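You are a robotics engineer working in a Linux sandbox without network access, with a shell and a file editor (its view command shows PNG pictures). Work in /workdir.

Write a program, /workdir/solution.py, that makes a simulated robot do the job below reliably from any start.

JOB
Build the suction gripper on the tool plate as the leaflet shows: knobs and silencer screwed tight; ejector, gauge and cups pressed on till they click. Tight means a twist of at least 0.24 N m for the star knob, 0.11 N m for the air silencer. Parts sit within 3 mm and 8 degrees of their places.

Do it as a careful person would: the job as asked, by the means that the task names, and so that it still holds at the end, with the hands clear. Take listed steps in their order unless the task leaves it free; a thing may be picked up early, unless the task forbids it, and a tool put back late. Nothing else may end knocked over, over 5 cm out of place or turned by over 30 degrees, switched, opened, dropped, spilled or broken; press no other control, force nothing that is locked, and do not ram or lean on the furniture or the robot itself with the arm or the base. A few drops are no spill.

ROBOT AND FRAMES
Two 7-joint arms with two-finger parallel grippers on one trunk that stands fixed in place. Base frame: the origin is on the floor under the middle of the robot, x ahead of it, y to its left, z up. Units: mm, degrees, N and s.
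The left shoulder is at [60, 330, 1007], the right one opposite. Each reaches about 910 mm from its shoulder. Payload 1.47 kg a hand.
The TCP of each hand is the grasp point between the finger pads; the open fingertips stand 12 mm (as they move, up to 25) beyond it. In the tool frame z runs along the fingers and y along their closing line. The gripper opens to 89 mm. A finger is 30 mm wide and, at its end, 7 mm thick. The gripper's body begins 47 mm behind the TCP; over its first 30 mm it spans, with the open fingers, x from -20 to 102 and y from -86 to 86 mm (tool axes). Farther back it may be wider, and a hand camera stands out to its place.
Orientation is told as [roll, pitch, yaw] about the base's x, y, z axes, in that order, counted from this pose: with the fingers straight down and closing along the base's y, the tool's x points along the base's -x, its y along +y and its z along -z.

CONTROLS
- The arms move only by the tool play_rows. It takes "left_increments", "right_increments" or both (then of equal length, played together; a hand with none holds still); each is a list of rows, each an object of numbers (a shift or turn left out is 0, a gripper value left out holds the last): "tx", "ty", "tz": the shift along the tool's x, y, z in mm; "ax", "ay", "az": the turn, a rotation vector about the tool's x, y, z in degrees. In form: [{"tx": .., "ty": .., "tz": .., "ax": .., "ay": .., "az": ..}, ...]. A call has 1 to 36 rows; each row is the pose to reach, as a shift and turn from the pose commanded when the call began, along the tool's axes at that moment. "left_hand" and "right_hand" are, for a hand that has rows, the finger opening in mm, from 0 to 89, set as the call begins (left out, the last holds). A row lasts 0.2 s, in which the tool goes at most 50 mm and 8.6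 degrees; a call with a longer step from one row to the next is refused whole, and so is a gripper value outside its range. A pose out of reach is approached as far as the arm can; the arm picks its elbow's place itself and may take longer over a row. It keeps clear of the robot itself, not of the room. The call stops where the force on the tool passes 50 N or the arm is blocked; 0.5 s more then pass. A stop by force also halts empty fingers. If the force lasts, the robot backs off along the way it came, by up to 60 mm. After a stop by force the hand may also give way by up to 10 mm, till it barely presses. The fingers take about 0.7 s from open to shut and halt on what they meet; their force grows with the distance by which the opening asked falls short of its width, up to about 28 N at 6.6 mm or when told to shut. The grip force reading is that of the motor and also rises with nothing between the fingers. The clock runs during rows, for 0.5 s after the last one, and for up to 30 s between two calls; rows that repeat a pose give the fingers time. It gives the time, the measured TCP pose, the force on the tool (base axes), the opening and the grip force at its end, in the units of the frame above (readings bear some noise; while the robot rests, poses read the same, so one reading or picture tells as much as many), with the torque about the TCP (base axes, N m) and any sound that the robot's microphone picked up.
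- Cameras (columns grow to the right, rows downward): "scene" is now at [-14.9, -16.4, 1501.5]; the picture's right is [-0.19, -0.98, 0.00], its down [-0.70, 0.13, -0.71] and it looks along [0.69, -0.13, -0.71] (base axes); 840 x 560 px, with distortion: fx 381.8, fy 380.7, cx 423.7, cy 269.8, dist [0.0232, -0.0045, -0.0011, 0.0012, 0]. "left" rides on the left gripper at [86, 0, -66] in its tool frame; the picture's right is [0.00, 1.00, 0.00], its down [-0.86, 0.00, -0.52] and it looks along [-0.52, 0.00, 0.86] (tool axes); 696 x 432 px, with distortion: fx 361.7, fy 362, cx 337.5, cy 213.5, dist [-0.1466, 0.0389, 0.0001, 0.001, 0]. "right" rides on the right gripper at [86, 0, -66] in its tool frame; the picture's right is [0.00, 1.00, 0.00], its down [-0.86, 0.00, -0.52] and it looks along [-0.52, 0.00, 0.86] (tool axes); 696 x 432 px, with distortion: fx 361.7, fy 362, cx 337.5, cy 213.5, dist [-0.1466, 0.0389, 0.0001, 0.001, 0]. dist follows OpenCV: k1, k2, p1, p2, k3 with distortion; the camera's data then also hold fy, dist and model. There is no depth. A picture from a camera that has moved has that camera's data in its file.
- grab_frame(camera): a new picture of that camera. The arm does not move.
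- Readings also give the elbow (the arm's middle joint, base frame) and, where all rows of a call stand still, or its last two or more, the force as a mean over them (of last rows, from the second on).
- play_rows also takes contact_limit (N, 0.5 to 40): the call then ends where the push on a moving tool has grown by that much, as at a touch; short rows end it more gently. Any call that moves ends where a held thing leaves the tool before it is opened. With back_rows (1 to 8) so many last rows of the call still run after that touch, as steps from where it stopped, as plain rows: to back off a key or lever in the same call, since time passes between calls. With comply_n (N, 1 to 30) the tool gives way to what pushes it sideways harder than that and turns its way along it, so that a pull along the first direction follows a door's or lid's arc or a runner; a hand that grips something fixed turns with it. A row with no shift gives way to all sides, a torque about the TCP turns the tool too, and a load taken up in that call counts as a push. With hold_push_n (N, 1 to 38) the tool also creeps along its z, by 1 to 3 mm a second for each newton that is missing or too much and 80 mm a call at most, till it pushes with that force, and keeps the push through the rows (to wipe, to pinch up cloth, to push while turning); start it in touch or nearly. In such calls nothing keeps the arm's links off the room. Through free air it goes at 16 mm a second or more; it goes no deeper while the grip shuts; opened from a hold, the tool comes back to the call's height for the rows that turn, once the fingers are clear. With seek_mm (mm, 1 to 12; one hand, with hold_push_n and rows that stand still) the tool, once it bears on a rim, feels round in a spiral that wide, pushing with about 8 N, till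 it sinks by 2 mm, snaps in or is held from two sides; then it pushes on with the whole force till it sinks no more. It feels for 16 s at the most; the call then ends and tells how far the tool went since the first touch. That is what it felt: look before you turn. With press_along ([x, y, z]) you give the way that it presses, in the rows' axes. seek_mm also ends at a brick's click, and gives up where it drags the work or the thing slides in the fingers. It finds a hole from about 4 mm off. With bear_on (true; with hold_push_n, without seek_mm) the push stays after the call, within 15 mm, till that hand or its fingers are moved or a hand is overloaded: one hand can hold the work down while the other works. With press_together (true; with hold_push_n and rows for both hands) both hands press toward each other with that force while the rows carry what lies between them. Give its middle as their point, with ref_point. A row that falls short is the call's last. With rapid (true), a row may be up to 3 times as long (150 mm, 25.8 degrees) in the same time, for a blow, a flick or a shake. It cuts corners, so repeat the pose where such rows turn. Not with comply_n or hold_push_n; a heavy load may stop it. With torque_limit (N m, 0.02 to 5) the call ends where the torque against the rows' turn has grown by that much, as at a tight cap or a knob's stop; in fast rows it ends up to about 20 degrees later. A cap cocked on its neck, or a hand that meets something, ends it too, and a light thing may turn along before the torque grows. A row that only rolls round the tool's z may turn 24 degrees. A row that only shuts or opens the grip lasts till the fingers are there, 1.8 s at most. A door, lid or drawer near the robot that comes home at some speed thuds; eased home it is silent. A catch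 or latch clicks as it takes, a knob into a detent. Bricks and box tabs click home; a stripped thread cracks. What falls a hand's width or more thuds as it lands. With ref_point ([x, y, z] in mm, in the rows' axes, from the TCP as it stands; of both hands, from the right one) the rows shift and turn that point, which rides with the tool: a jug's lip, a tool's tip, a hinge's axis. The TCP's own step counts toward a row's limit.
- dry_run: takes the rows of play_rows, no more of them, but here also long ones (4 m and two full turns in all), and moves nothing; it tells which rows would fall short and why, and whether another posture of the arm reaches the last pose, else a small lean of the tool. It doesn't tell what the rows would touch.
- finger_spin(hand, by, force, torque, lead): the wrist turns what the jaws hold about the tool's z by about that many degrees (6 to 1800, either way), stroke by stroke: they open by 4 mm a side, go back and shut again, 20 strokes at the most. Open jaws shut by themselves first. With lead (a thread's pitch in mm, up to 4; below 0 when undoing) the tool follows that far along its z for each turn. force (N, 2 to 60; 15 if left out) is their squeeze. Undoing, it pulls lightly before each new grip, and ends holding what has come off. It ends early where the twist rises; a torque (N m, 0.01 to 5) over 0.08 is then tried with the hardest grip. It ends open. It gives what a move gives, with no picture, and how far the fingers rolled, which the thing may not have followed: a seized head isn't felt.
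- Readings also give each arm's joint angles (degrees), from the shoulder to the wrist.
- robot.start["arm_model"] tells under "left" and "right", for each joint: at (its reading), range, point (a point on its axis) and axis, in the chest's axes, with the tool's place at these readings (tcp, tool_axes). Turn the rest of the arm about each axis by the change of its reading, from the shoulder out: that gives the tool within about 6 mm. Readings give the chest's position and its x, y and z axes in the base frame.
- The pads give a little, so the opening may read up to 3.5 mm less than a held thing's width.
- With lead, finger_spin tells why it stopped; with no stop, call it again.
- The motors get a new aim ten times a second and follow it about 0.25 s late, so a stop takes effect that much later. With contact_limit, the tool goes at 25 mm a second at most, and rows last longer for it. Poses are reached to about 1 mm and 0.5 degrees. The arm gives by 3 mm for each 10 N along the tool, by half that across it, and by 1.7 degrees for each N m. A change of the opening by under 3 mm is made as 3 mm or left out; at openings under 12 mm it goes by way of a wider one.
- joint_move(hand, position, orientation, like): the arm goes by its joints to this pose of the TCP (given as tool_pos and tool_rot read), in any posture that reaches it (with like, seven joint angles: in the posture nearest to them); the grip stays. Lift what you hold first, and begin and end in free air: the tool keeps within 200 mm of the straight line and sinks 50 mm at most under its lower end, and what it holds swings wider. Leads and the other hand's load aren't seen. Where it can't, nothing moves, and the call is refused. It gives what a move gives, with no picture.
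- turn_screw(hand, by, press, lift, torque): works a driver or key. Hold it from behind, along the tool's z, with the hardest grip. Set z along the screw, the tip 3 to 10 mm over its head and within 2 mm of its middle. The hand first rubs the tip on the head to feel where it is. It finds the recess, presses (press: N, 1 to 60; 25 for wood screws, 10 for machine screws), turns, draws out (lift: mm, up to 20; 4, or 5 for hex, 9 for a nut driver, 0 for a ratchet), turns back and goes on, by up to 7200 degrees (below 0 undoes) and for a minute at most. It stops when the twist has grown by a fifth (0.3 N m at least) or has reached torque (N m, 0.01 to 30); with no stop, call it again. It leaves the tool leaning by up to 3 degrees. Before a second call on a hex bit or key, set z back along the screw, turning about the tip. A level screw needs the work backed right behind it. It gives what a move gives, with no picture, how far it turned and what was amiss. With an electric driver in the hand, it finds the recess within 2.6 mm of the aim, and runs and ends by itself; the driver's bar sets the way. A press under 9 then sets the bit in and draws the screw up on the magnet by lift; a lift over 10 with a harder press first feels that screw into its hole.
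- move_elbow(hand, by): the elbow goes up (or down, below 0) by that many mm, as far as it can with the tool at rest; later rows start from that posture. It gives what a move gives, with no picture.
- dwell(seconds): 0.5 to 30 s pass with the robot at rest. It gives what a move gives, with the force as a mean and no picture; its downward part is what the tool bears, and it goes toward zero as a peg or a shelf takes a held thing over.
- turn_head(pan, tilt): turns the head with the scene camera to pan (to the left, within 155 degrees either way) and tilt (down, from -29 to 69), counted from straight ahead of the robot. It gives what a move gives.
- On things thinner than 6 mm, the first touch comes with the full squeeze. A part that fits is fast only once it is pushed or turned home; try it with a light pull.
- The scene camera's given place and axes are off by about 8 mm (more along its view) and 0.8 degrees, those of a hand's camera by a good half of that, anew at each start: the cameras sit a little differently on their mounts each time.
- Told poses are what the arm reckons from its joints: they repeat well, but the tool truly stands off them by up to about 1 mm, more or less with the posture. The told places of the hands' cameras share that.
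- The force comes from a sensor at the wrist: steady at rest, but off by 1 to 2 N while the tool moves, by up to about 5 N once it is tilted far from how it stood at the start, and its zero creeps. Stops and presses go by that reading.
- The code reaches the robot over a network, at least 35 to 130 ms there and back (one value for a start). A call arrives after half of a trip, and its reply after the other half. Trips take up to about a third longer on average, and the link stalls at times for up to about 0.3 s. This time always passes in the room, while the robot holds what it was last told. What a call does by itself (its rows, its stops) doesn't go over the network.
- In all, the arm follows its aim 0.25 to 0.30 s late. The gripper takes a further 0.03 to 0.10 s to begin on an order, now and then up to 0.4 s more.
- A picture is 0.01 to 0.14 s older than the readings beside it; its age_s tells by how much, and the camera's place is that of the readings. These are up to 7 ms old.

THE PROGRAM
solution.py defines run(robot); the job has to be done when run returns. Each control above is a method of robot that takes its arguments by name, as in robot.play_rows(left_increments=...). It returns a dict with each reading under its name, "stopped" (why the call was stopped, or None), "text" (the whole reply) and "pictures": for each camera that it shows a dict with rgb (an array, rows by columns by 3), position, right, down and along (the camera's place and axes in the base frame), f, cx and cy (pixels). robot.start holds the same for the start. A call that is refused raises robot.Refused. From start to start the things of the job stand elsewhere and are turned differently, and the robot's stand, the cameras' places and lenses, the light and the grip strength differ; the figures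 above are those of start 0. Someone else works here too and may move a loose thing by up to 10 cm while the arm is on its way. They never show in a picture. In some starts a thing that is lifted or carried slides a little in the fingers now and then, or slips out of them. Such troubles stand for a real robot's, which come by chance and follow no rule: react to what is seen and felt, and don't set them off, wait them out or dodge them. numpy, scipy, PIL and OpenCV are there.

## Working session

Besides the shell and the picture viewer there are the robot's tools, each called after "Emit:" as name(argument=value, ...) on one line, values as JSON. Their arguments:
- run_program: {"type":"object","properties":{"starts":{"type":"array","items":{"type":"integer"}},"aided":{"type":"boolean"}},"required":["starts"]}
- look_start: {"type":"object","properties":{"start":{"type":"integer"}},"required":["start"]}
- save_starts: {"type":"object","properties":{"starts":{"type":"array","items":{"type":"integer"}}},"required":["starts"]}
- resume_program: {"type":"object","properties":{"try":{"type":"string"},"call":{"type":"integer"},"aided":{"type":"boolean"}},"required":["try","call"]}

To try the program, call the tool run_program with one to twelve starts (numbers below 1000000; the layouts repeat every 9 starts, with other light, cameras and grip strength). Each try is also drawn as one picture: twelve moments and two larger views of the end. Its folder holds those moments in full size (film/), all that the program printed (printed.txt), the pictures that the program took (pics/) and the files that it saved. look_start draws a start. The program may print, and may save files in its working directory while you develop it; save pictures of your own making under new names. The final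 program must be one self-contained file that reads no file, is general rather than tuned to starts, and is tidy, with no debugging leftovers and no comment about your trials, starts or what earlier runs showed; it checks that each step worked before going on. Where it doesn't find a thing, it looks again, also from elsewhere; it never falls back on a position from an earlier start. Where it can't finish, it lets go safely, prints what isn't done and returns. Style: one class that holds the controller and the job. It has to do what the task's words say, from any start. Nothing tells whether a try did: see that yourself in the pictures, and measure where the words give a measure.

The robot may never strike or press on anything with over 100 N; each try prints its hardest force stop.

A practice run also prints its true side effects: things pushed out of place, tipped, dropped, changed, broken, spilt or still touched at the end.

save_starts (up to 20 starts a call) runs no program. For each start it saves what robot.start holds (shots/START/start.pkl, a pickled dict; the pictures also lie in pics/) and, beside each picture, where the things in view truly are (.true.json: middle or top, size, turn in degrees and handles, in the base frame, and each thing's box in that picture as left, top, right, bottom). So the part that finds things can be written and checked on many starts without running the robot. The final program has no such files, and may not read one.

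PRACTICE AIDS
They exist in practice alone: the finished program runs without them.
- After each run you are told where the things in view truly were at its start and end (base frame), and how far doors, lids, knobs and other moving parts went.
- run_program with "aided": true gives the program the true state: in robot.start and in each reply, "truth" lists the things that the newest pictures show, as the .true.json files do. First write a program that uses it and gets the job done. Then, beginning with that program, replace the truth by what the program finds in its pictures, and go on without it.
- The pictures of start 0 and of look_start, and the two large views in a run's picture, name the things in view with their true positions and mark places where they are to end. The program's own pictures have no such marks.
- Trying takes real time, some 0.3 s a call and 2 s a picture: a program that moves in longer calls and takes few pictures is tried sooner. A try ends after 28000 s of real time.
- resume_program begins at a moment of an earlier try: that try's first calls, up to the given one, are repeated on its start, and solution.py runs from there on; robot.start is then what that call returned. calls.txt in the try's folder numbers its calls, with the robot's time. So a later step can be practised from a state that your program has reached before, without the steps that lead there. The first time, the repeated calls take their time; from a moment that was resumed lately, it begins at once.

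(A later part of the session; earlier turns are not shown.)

View /workdir/start0/pics/000_scene.png

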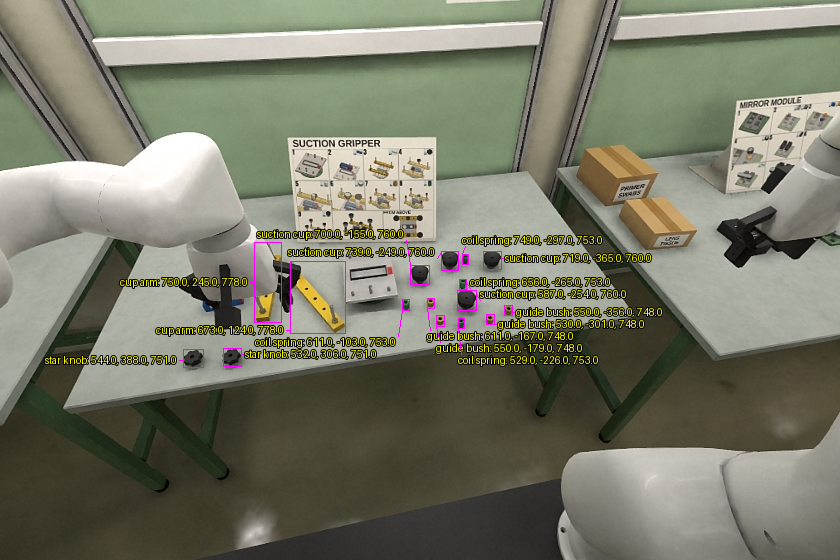

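```bash
cd /workdir; ls runs/022_start2 runs/024_start4; head -150 runs/022_start2/printed.txt | cut -c1-220
```

```text
runs/022_start2:
calls.txt
cp.pkl
film
film.png
pics
printed.txt
shots.pkl
solution.py

runs/024_start4:
calls.txt
cp.pkl
film
film.png
log.txt
pics
printed.txt
shots.pkl
solution.py
  11    20 cal right 5 0.19 (710.0 -20.2 785.0 y0 t0)
  13    23   notice #5 +cup[ 730 -291] +cup[ 780 -210] +cup[ 824 -326] +spring[ 624 -262] +spring[ 693 -229]
  15    26   notice #6 +spring[ 523 -305] +spring[ 753 -376] +bush[ 527 -223] +bush[ 571 -281] +bush[ 578 -390] +bush[ 694 -169]
  17    28   notice #7 +cup[ 591 -128]
  28    44 cal left 5 0.23 (710.4 -19.8 785.2 y0 t0)
  30    47   notice #13 +knob[626 319] +silencer[772 352]
  32    50   notice #14 +arm[666 237] +arm[672 155] +knob[541 355] +gauge[676 431] +ejector[701 330]
  34    52 == cp 0 real 49
  34    52 STEP 0 ejector [0. 0. 0.]
  34    52   pick ejector (700.0 330.3 740.1 y-69 t0) hd -69 tilt 40 room 15.2 
  47    70    load #18 [-0.2  0.1  0. ] sup 0.78/190 gap 28.1 
  50    75    load #19 [-0.1 -0.2  0. ] sup 0.93/188 gap 28.1 
  50    75    measure #19 [-0.4  0.2  0. ] 0.1  hd -90
  55    81      free [ 0.5 -0.6  2. ] F [-2.1  1.3  5.2] gap 28.1
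  60    88    ! ['heard: snap']
  68    97    press 9/1.9 14/2.0 18/1.9 20/1.8 23/0.5 rise 0.6
  70   100 == cp 1 real 90
  70   100 STEP 1 arm [70.  0.  0.]
  70   100   pick arm (666.3 236.6 739.7 y2 t0) hd 2 tilt 25 room 19.1 
  82   117    load #22 [ 0.2 -0.2  0. ] sup 1.00/147 gap 30.0  true [-0.5  0.8 37.3] tilt 0
  85   124    load #23 [-0.1 -0.  -0. ] sup 1.00/147 gap 30.0  true [ 0.4  0.4 37.5] tilt 0
  85   124    measure #23 [ 0.3 -0.5  0. ] 0.0  hd -90
  87   127      touch [-0.6 -0.1 10.4] F [ 0.3  0.7 -3.4] gap 30.0
  89   131      touch [-0.8 -0.1  0.6] F [ 0.6  0.1 -1.8] gap 30.0
  93   138    measure #24 [-0.2 -0.4  0. ] 0.2  hd -25
  97   144    measure #25 [-0.4 -0.1  0. ] -0.0  hd 25
 106   160      free [array([777.3,  78.6, 843.7]), array([ 776.4, -118.5,  843.2])] [[-1.5, 1.2, 3.7], [-3.2, -1.0, 3.0]]
 108   164 == cp 2 real 142
 108   164 STEP 2 arm [-70.   0.   0.]
 108   164   pick arm (671.8 155.0 739.8 y14 t0) hd 14 tilt 25 room 35.2 
 122   183    load #28 [ 0.2 -0.2  0. ] sup 0.99/145 gap 30.0  true [-0.7  0.8 37.3] tilt 0
 125   190    load #29 [0. 0. 0.] sup 0.60/144 gap 30.0  true [ 0.5  0.6 34.3] tilt 0
 125   190    measure #29 [ 0.1 -0.1  0. ] 0.0  hd -90
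 130   198      touch [-0.5  0.1  3.8] F [-0.7  0.5 -1.5] gap 30.0
 132   200      touch [-0.4  0.1  3.7] F [ 0.6  0.  -1.3] gap 30.0
 134   202      touch [-0.4  0.2  3.7] F [-0.3  0.6 -1.5] gap 30.0
 136   205      touch [-0.4  0.2  3.7] F [-0.2  0.6 -1.4] gap 30.0
 138   207      touch [-0.4  0.2  3.7] F [ 0.   0.2 -1.4] gap 30.0
 140   209      touch [-0.4  0.1  3.7] F [-0.4  0.2 -1.8] gap 30.0
 142   212      touch [-0.5 -0.2  3.7] F [-0.4  0.4 -2.4] gap 30.0
Trouble: the arm did not slide home
 144   220      touch [ 30.1 176.  -41.3] F [-0.4  0.8 -2.5] gap 30.0
 146   223 == cp 2 real 195
 146   223 STEP 2 arm [-70.   0.   0.]
 146   223   pick arm (671.6 155.3 740.7 y14 t0) hd 14 tilt 25 room 35.3 
 157   235    load #32 [ 0.9 -0.  -0. ] sup 1.00/145 gap 30.0  true [-0.2  0.1 37.3] tilt 0
 160   242    load #33 [-0.1 -0.  -0. ] sup 1.00/145 gap 30.0  true [-0.5  0.7 36.6] tilt 0
 160   242    measure #33 [ 0.4 -0.4  0. ] 0.0  hd -90
 165   249      touch [-0.3 -0.2 10.8] F [-1.3  0.5 -2.8] gap 30.0
 167   252      touch [-0.5 -0.2 11.5] F [-2.2  1.1 -2.3] gap 30.0
 169   255      touch [-0.6 -0.1  1. ] F [-0.9  1.  -3. ] gap 30.0
 171   258 == cp 3 real 226
 171   258 STEP 3 knob [70.  0. 16.]
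 171   258   pick knob (541.5 354.8 740.1 y-11 t0) hd 2 tilt 40 room 33.1 
 184   276    load #36 [-0.1 -0.1  0. ] sup 0.88/116 gap 34.6  true [-0.3  0.6 10.4] tilt 1
 187   284    load #37 [ 0. -0.  0.] sup 0.78/116 gap 34.6  true [-0.4  0.7 10.8] tilt 1
 187   284    measure #37 [ 0.2 -0.6  0. ] 0.2  hd 13
 190   288      touch [-0.1  0.2  7.3] F [0.1 0.3 0.6] gap 34.6
 284   522    screw 35 -0.06 -0.02 -0.04 -0.05 -0.03 -0.04 -0.03 -0.04 -0.05 -0.05 -0.06 -0.07 -0.03 -0.04 -0.05 -0.04 -0.06 -0.06 -0.01 -0.10 -0.05 -0.09 -0.04 -0.05 -0.05 -0.06 -0.06 -0.09 -0.05 0.27 0.29 0.31 0.14 0.3
 286   524 == cp 4 real 410
 286   524 STEP 4 knob [-70.   0.  16.]
 286   524   pick knob (626.9 320.3 740.3 y35 t0) hd -3 tilt 35 room 48.7 
 299   541    load #40 [ 0.1 -0.2  0. ] sup 0.77/116 gap 34.6  true [-1.   0.4 10.7] tilt 1
 302   547    load #41 [-0. -0.  0.] sup 0.81/116 gap 34.6  true [-1.1  0.5 10.9] tilt 1
 302   547    measure #41 [ 0.2 -0.1  0. ] -0.0  hd 8
 305   551      touch [0.  0.1 7.8] F [-0.1  0.2  1.1] gap 34.6
 396   776    screw 34 -0.07 -0.06 -0.07 -0.06 -0.07 -0.06 -0.05 -0.06 -0.09 -0.06 -0.10 -0.07 -0.08 -0.06 -0.06 -0.07 -0.08 -0.08 -0.05 -0.02 -0.08 -0.06 -0.07 -0.07 -0.08 -0.08 -0.07 -0.08 0.33 0.33 0.20 0.12 0.45 0.35
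 398   780 == cp 5 real 571
 398   780 STEP 5 silencer [  0. -25.  26.]
 398   780   pick silencer (771.4 351.3 740.2 y0 t0) hd 0 tilt 35 room 37.4 
 412   797    load #44 [ 0.6 -0.2 -0. ] sup 0.82/55 gap 24.7 
 415   803    load #45 [0. 0. 0.] sup 0.56/55 gap 24.7 
 415   803    measure #45 [ 0.3 -0.2  0. ] 0.2  hd 9
 420   810      touch [0.5 0.1 5.3] F [0.  1.3 0. ] gap 24.3
 467   922    screw 18 -0.08 -0.07 -0.09 -0.12 -0.04 -0.09 -0.10 -0.07 -0.08 -0.08 -0.07 -0.02 -0.05 -0.08 0.43 0.46 0.37 0.38
 469   925 == cp 6 real 669
 469   925 STEP 6 gauge [ 0. 29. 26.]
 469   925   pick gauge (675.5 431.5 740.1 y-112 t0) hd 10 tilt 35 room 416.5 
 483   942    load #48 [ 0.2 -0.1  0. ] sup 0.91/85 gap 35.3 
 486   949    load #49 [-0.  -0.1  0. ] sup 0.95/84 gap 35.3 
 486   949    measure #49 [ 0.2 -0.4  0. ] 0.2  hd -5
 491   956      free [1.  0.9 0.9] F [-0.9  2.   3.7] gap 35.3
 495   961    ! ['heard: snap']
 502   969    press 9/0.8 14/0.8 17/0.6 20/-0.4 rise -0.5
 504   972 == cp 7 real 704
 504   972 STEP 7 bush [70. 97. 21.]
 504   972   pick bush (527.4 -222.7 739.9 y0 t0) hd 10 tilt 40 room 24.0 
 518   990    load #52 [-0.4 -0.2  0. ] sup 0.93/69 gap 18.2  true [0.5 1.1 8.1] tilt 0
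 521   998    load #53 [-0.2 -0.2  0. ] sup 0.84/69 gap 18.2  true [0.5 0.7 6.9] tilt 1
 521   998    measure #53 [-0. -0.  0.] 0.2  hd 30
 526  1007      free [-0.   0.1  0.8] F [-2.1 -1.1  4.3] gap 18.2
 528  1010 == cp 8 real 733
 528  1010 STEP 8 bush [ 70. -97.  21.]
 528  1010   pick bush (578.2 -389.6 739.8 y0 t0) hd -10 tilt 40 room 26.4 
 541  1028    load #56 [-0.1 -0.1  0. ] sup 0.94/72 gap 18.6  true [0.6 0.6 8.1] tilt 0
 544  1034    load #57 [ 0.1  0.1 -0. ] sup 0.83/72 gap 18.6  true [0.3 0.1 8.4] tilt 0
 544  1034    measure #57 [ 0.2 -0.   0. ] 0.3  hd 20
 547  1041      free [ 0.1  0.3 -0.2] F [-2.  -0.8  3.5] gap 18.6
 549  1044 == cp 9 real 755
 549  1044 STEP 9 bush [-70.  97.  21.]
 549  1044   pick bush (570.7 -280.9 739.7 y0 t0) hd 10 tilt 40 room 14.8 
 562  1060    load #60 [-0.3 -0.2  0. ] sup 0.90/71 gap 18.6  true [0.3 0.  8. ] tilt 0
 565  1066    load #61 [0.1 0.1 0. ] sup 0.80/71 gap 18.6  true [-0.3  0.8  8.1] tilt 0
 565  1066    measure #61 [ 1.  -0.2  0. ] 0.0  hd 40
 570  1075      free [-0.2  0.4 -0.1] F [-2.8 -1.4  5. ] gap 18.6
 572  1078 == cp 10 real 781
 572  1078 STEP 10 bush [-70. -97.  21.]
 572  1078   pick bush (694.3 -169.4 739.8 y0 t0) hd 60 tilt 40 room 12.0 
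 582  1090    load #64 [-0.  -0.4  0. ] sup 0.93/69 gap 18.2  true [-0.1  0.9  7.9] tilt 0
 585  1095    load #65 [-0.1  0.  -0. ] sup 0.80/71 gap 18.2  true [ 0.5 -0.1  8.1] tilt 0
 585  1095    measure #65 [0.1 0.1 0. ] 0.2  hd 20
 588  1099      touch [-0.  -0.3 52.3] F [-1.8 -0.4  0.5] gap 18.2
 590  1102      touch [ 1.  -0.7 53.5] F [-1.4 -0.6  0.7] gap 18.2
 592  1105      touch [-0.5  0.1 52.4] F [-2.4 -0.9  0.4] gap 18.2
 594  1111      free [-0.5  0.4  0.3] F [-3.6 -3.3  5.9] gap 18.2
 596  1114 == cp 11 real 812
 596  1114 STEP 11 spring [70. 97. 37.]
 596  1114   pick spring (693.6 -228.3 739.9 y0 t0) hd 10 tilt 40 room 18.1 
 609  1128    load #68 [-0.2 -0.5  0. ] sup 0.69/32 gap 16.3  true [ 0.   1.2 13.1] tilt 0
 612  1134    load #69 [ 0.1 -0.   0. ] sup 0.72/32 gap 16.3  true [-0.7  0.9 13.9] tilt 0
 612  1134    measure #69 [ 0.1 -0.2  0. ] 0.2  hd 20
 617  1143      free [ 0.2  0.7 -0.3] F [-1.4 -0.3  4. ] gap 16.3
 619  1145 == cp 12 real 842
 619  1145 STEP 12 spring [ 70. -97.  37.]
 619  1145   pick spring (521.3 -305.4 740.0 y0 t0) hd 0 tilt 40 room 52.7 
 632  1162    load #72 [-0.1 -0.4  0. ] sup 0.65/34 gap 16.7  true [ 0.1  0.5 13.1] tilt 0
 635  1168    load #73 [ 0.1 -0.2  0. ] sup 0.61/33 gap 16.7  true [-0.5  1.3 13. ] tilt 0
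 635  1168    measure #73 [-0. -0.  0.] 0.2  hd 20
 640  1176      free [ 1.  -0.2 -0.2] F [-1.2 -0.8  3.7] gap 16.7
 642  1178 == cp 13 real 870
 642  1178 STEP 13 spring [-70.  97.  37.]
 642  1178   pick spring (622.7 -260.9 739.8 y0 t0) hd 10 tilt 40 room 40.5 
 654  1192    load #76 [ 0.9 -0.2  0. ] sup 0.67/33 gap 16.7  true [ 0.   0.1 13.1] tilt 0
 657  1198    load #77 [0.2 0.1 0. ] sup 0.62/34 gap 16.7  true [-0.1  0.3 13.7] tilt 0
 657  1198    measure #77 [0.6 0.3 0. ] -0.0  hd 30
 662  1206      free [ 0.6  0.2 -0.2] F [-2.2 -0.6  4.9] gap 16.7
 664  1209 == cp 14 real 903
 664  1209 STEP 14 spring [-70. -97.  37.]
 664  1209   pick spring (753.0 -376.6 739.8 y0 t0) hd 0 tilt 40 room 15.1 
 677  1226    load #80 [0. 0. 0.] sup 0.58/33 gap 16.3  true [ 0.3  0.5 13.1] tilt 0
 680  1231    load #81 [0. 0. 0.] sup 0.56/32 gap 16.3  true [-0.   0.4  9.8] tilt 1
 680  1231    measure #81 [-0.1 -0.2  0. ] 0.1  hd 10
 685  1240      touch [0.7 0.4 3.7] F [-1.  -0.4  1.3] gap 16.3
 687  1242      touch [0.3 0.1 3.7] F [-1.1 -0.1  1.1] gap 16.3
 689  1244      touch [0.4 0.2 3.7] F [-1.  -0.3  1.1] gap 16.3
 691  1246      touch [0.4 0.1 3.7] F [-1.   0.   1.1] gap 16.3
 693  1249      touch [0.5 0.1 3.7] F [-1.   0.   0.9] gap 16.3
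 695  1251      touch [0.4 0.1 3.7] F [-0.8 -0.3  1. ] gap 16.3
 697  1254      touch [0.5 0.1 3.7] F [-1.2 -0.3  1.2] gap 16.3
Trouble: the spring did not slide home
```

```bash
cd /workdir; cat runs/024_start4/log.txt | cut -c1-200 | head -130
```

```text
  11    19 cal right 5 0.26 (709.1 -20.0 784.1 y0 t0)
  13    22   notice #5 +cup[ 697 -255] +cup[ 740 -358] +cup[ 785 -200] +spring[ 620 -211] +spring[ 648 -318]
  15    24   notice #6 +cup[ 697 -154] +spring[ 599 -353] +bush[ 511 -329] +bush[ 596 -286] +bush[624 -95]
  17    27   notice #7 +spring[ 555 -143] +bush[ 592 -145]
  28    42 cal left 5 0.26 (711.1 -19.2 785.3 y0 t0)
  30    45   notice #13 +arm[733 145] +arm[829 247] +gauge[750 371] +ejector[679 308] +silencer[749 311] -bush[624 -95]
  32    48   notice #14 +knob[522 333] +knob[594 270]
  34    51   pick arm (732.8 144.1 740.0 y-4 t0) hd -4 tilt 25 room 27.1 
  46    65    load #18 [0.2 0.5 0. ] sup 0.99/147 gap 30.0  true [-0.7 -0.9 37.1] tilt 0
  49    71    load #19 [-0.1 -0.  -0. ] sup 0.99/147 gap 30.0  true [-1.1  0.6 37.5] tilt 0
  49    71    measure #19 [-0.  -0.5  0. ] 0.0  hd -90
  53    75 TRIAL arm rub (0, 0)
  55    79      free [ 0.1 -0.4  0.1] F [-1.3  1.1  0.4] gap 30.0
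  56    80 TRIAL arm rub (0.6, 0)
  58    83      touch [ 0.1 -0.5 10.4] F [-0.4  0.6 -3.2] gap 30.0
  59    89     rub1 [-0.1 -0.   4.9] F [-2.6 -0.8 -0.1] gap 30.0 None
  61    91 TRIAL arm rub (-0.6, 0)
  63    95      touch [-0.3 -0.   0.1] F [ 0.1  0.7 -2.8] gap 30.0
  64    96 TRIAL arm rub (0, 0.6)
  66    99      free [0.3 0.1 0.1] F [-1.  -0.7  1.8] gap 30.0
  67   100 TRIAL arm rub (0, -0.6)
  69   104      touch [-0.  -0.4  9.8] F [-0.5  0.8 -3.7] gap 30.0
  70   109     rub1 [-0.  -0.3  6. ] F [-0.1  1.3 -0.2] gap 30.0 None
  73   111    load #20 [0. 0. 0.] sup 1.00/147 gap 30.0  true [-1.1 -0.1 37.3] tilt 0
  73   111 TRIAL arm seek (0, 0)
  75   115      free [ 0.  -0.3  0.2] F [-2.5  3.3  2.2] gap 30.0
  76   116 TRIAL arm seek (0.6, 0)
  78   120      touch [ 0.1 -0.4 10.7] F [-0.5  0.2 -2.6] gap 30.0
  79   137    ! ['the left tool went since the first touch: [-1.1, 0.6, -0.5]']
  79   137     seek 17.8s [-0.3 -0.1 -0.6] F [16.4 -4.1  4.7] gap 30.0 None
  81   139 TRIAL arm seek (-0.6, 0)
  83   142      touch [-1.   0.4 21.8] F [ 0.2  0.2 -3.2] gap 30.0
  84   160    ! ['the left tool went since the first touch: [0.1, -1.1, -1.1]']
  84   160     seek 18.6s [-0.2 -0.7 -1.7] F [5.1 0.7 6.6] gap 30.4 None
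  86   162 TRIAL arm seek (0, 0.6)
  88   165      touch [-0.8  0.6 10.8] F [ 1.7  0.6 -3.7] gap 30.0
  89   172    ! ['the left tool went since the first touch: [0.8, 0.5, -11.6]', 'stopped in row 3 (left hand): it sank and bears again, or is held from two sides; the commanded pose is now the measure
  89   172     seek 6.6s [ 0.   0.1 -1.4] F [ 0.4 -1.2  1.3] gap 30.0 stopped in row 3 (left hand): it sank and bears again, or is held from two sides; the comm
  91   174 TRIAL arm seek (0, -0.6)
  93   177      touch [ 0.3 -0.3  9.3] F [ 0.1  0.9 -3.1] gap 30.0
  94   195    ! ['the left tool went since the first touch: [-0.1, 0.6, -0.7]']
  94   195     seek 17.7s [ 0.3  0.1 -1.5] F [-10.5  -3.2   9.9] gap 30.0 None
  97   197    load #21 [ 0.  -0.1 -0. ] sup 0.96/147 gap 30.0  true [-1.  -0.5 38.7] tilt 1
  99   199      touch [ 0.3  1.2 20.1] F [ 0.6 -1.  -4.3] gap 30.0
 101   206      free [0.2 0.6 2.4] F [-1.  -1.5 -3.1] gap 30.0
 101   206     final [0.2 0.6 2.4] F [-1.  -1.9  0.5] gap 30.0 None
 103   208   pick knob (594.5 269.7 740.4 y-20 t0) hd -7 tilt 35 room 30.6 
 117   227    load #24 [ 0.1  0.6 -0. ] sup 0.73/112 gap 34.9  true [-0.4 -0.7 10.6] tilt 0
 120   233    load #25 [-0. -0.  0.] sup 0.68/112 gap 34.9  true [-0.2 -0.   9.9] tilt 0
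 120   233    measure #25 [-0.4 -0.3  0. ] -0.1  hd 7
 124   237 TRIAL knob rub (0, 0)
 126   240      touch [-0.1 -0.1  7.8] F [0.4 0.4 0.3] gap 34.9
 127   245     rub1 [ 0.1 -0.1  7.8] F [-3.3  2.   7.8] gap 34.9 None
 129   247 TRIAL knob rub (1.2, 0)
 131   249      touch [-0.1 -0.1  7.8] F [0.1 0.2 0.2] gap 34.9
 132   255     rub1 [ 0.  -0.1  7.8] F [-6.3  2.4  8.1] gap 34.9 None
 134   257 TRIAL knob rub (-1.2, 0)
 136   259      touch [-0.   0.1  8.1] F [ 3.1 -0.6  0. ] gap 34.4
 137   265     rub1 [-0.1  0.   8.1] F [-0.9  0.7  7.6] gap 34.4 None
 139   266 TRIAL knob rub (0, 1.2)
 141   269      touch [-0.   0.1  8.5] F [ 1.6 -2.5  0.2] gap 34.4
 142   274     rub1 [-0.1  0.1  8.5] F [-2.6 -1.   7.6] gap 34.4 None
 144   276 TRIAL knob rub (2.2, 0)
 146   279      touch [0.3 0.1 8.1] F [-2.9  0.5  1. ] gap 34.0
 147   284     rub1 [0.4 0.  8.1] F [-8.8  2.7  8.7] gap 34.0 None
 149   286 TRIAL knob rub (-2.2, 0)
 151   289      touch [-0.1  0.2  8.6] F [ 3.  -0.8 -0.3] gap 34.4
 152   294     rub1 [-0.1  0.2  8.6] F [1.4 0.4 6.6] gap 34.4 None
 154   296 TRIAL knob rub (0, -2.2)
 156   298      touch [-0.   0.1  9.7] F [-1.7  2.3  0.2] gap 34.0
 157   304     rub1 [-0.1 -0.   9.6] F [-6.8  5.6  8.1] gap 34.0 None
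 158   309     rub2 [-0.1  0.   9.6] F [-5.5  4.7  7.9] gap 34.0 None
 161   311    load #26 [0.7 0.  0. ] sup 0.68/109 gap 34.0  true [-1.4 -0.5  8.1] tilt 0
 161   311 TRIAL knob seek (0, 0)
 163   314      touch [1.2 0.1 9.6] F [0.2 0.1 0.1] gap 34.0
 164   320    ! ['the left tool went since the first touch: [-1.0, 0.3, 0.2]', 'stopped in row 3 (left hand): it sank and bears again, or is held from two sides; the commanded pose is now the measured
 164   320     seek 6.1s [0.4 0.  9.9] F [1.  0.2 0.9] gap 34.0 stopped in row 3 (left hand): it sank and bears again, or is held from two sides; the comm
 166   322 TRIAL knob seek (1.2, 0)
 168   324      touch [ 1.7  0.1 10.6] F [-0.2  0.   0.2] gap 34.0
 169   341    ! ['the left tool went since the first touch: [-1.6, 0.7, -0.5]']
 169   341     seek 17.2s [ 1.7  0.5 10.4] F [ 0.  -2.2  7.9] gap 34.0 None
 171   343 TRIAL knob seek (-1.2, 0)
 173   345      touch [ 1.7  0.6 10.5] F [ 0.4 -0.2  0.5] gap 34.0
 174   363    ! ['the left tool went since the first touch: [-1.4, 0.4, -0.3]']
 174   363     seek 17.2s [ 1.5  0.4 10.4] F [ 2.6 -2.3  8.4] gap 34.0 None
 176   365 TRIAL knob seek (0, 1.2)
 178   367      touch [ 1.6  0.5 10.5] F [ 0.  -0.2  0.4] gap 34.0
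 179   371    ! ['the left tool went since the first touch: [-0.9, 0.4, -0.1]', 'stopped in row 3 (left hand): it sank and bears again, or is held from two sides; the commanded pose is now the measure
 179   371     seek 4.3s [ 1.5  0.3 10.5] F [ 0.5 -0.6  0.7] gap 34.0 stopped in row 3 (left hand): it sank and bears again, or is held from two sides; the comm
 181   373 TRIAL knob seek (2.2, 0)
 183   375      touch [2.  0.6 9.7] F [-2.4  0.2  0.8] gap 34.0
 184   392    ! ['the left tool went since the first touch: [-0.4, -0.1, -0.2]']
 184   392     seek 17.2s [2.1 0.6 9.6] F [ 0.6 -1.4  9.4] gap 34.0 None
 186   394 TRIAL knob seek (-2.2, 0)
 188   397      touch [2.  0.6 9.6] F [ 0.2 -0.3  0. ] gap 34.0
 189   414    ! ['the left tool went since the first touch: [-0.3, -0.1, -0.2]']
 189   414     seek 17.3s [2.4 0.3 9.6] F [ 0.1 -2.3  8.8] gap 34.4 None
 191   416 TRIAL knob seek (0, -2.2)
 193   418      touch [2.2 0.2 9.7] F [ 3.1 -0.8 -0.8] gap 34.4
 194   435    ! ['the left tool went since the first touch: [0.5, -0.2, -0.4]']
 194   435     seek 17.2s [2.  0.5 9.1] F [11.6 -9.5  5.3] gap 34.4 None
 197   437    load #27 [-1.6 -0.2  0. ] sup 0.71/107 gap 34.0  true [-1.1 -0.8  8.6] tilt 0
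```

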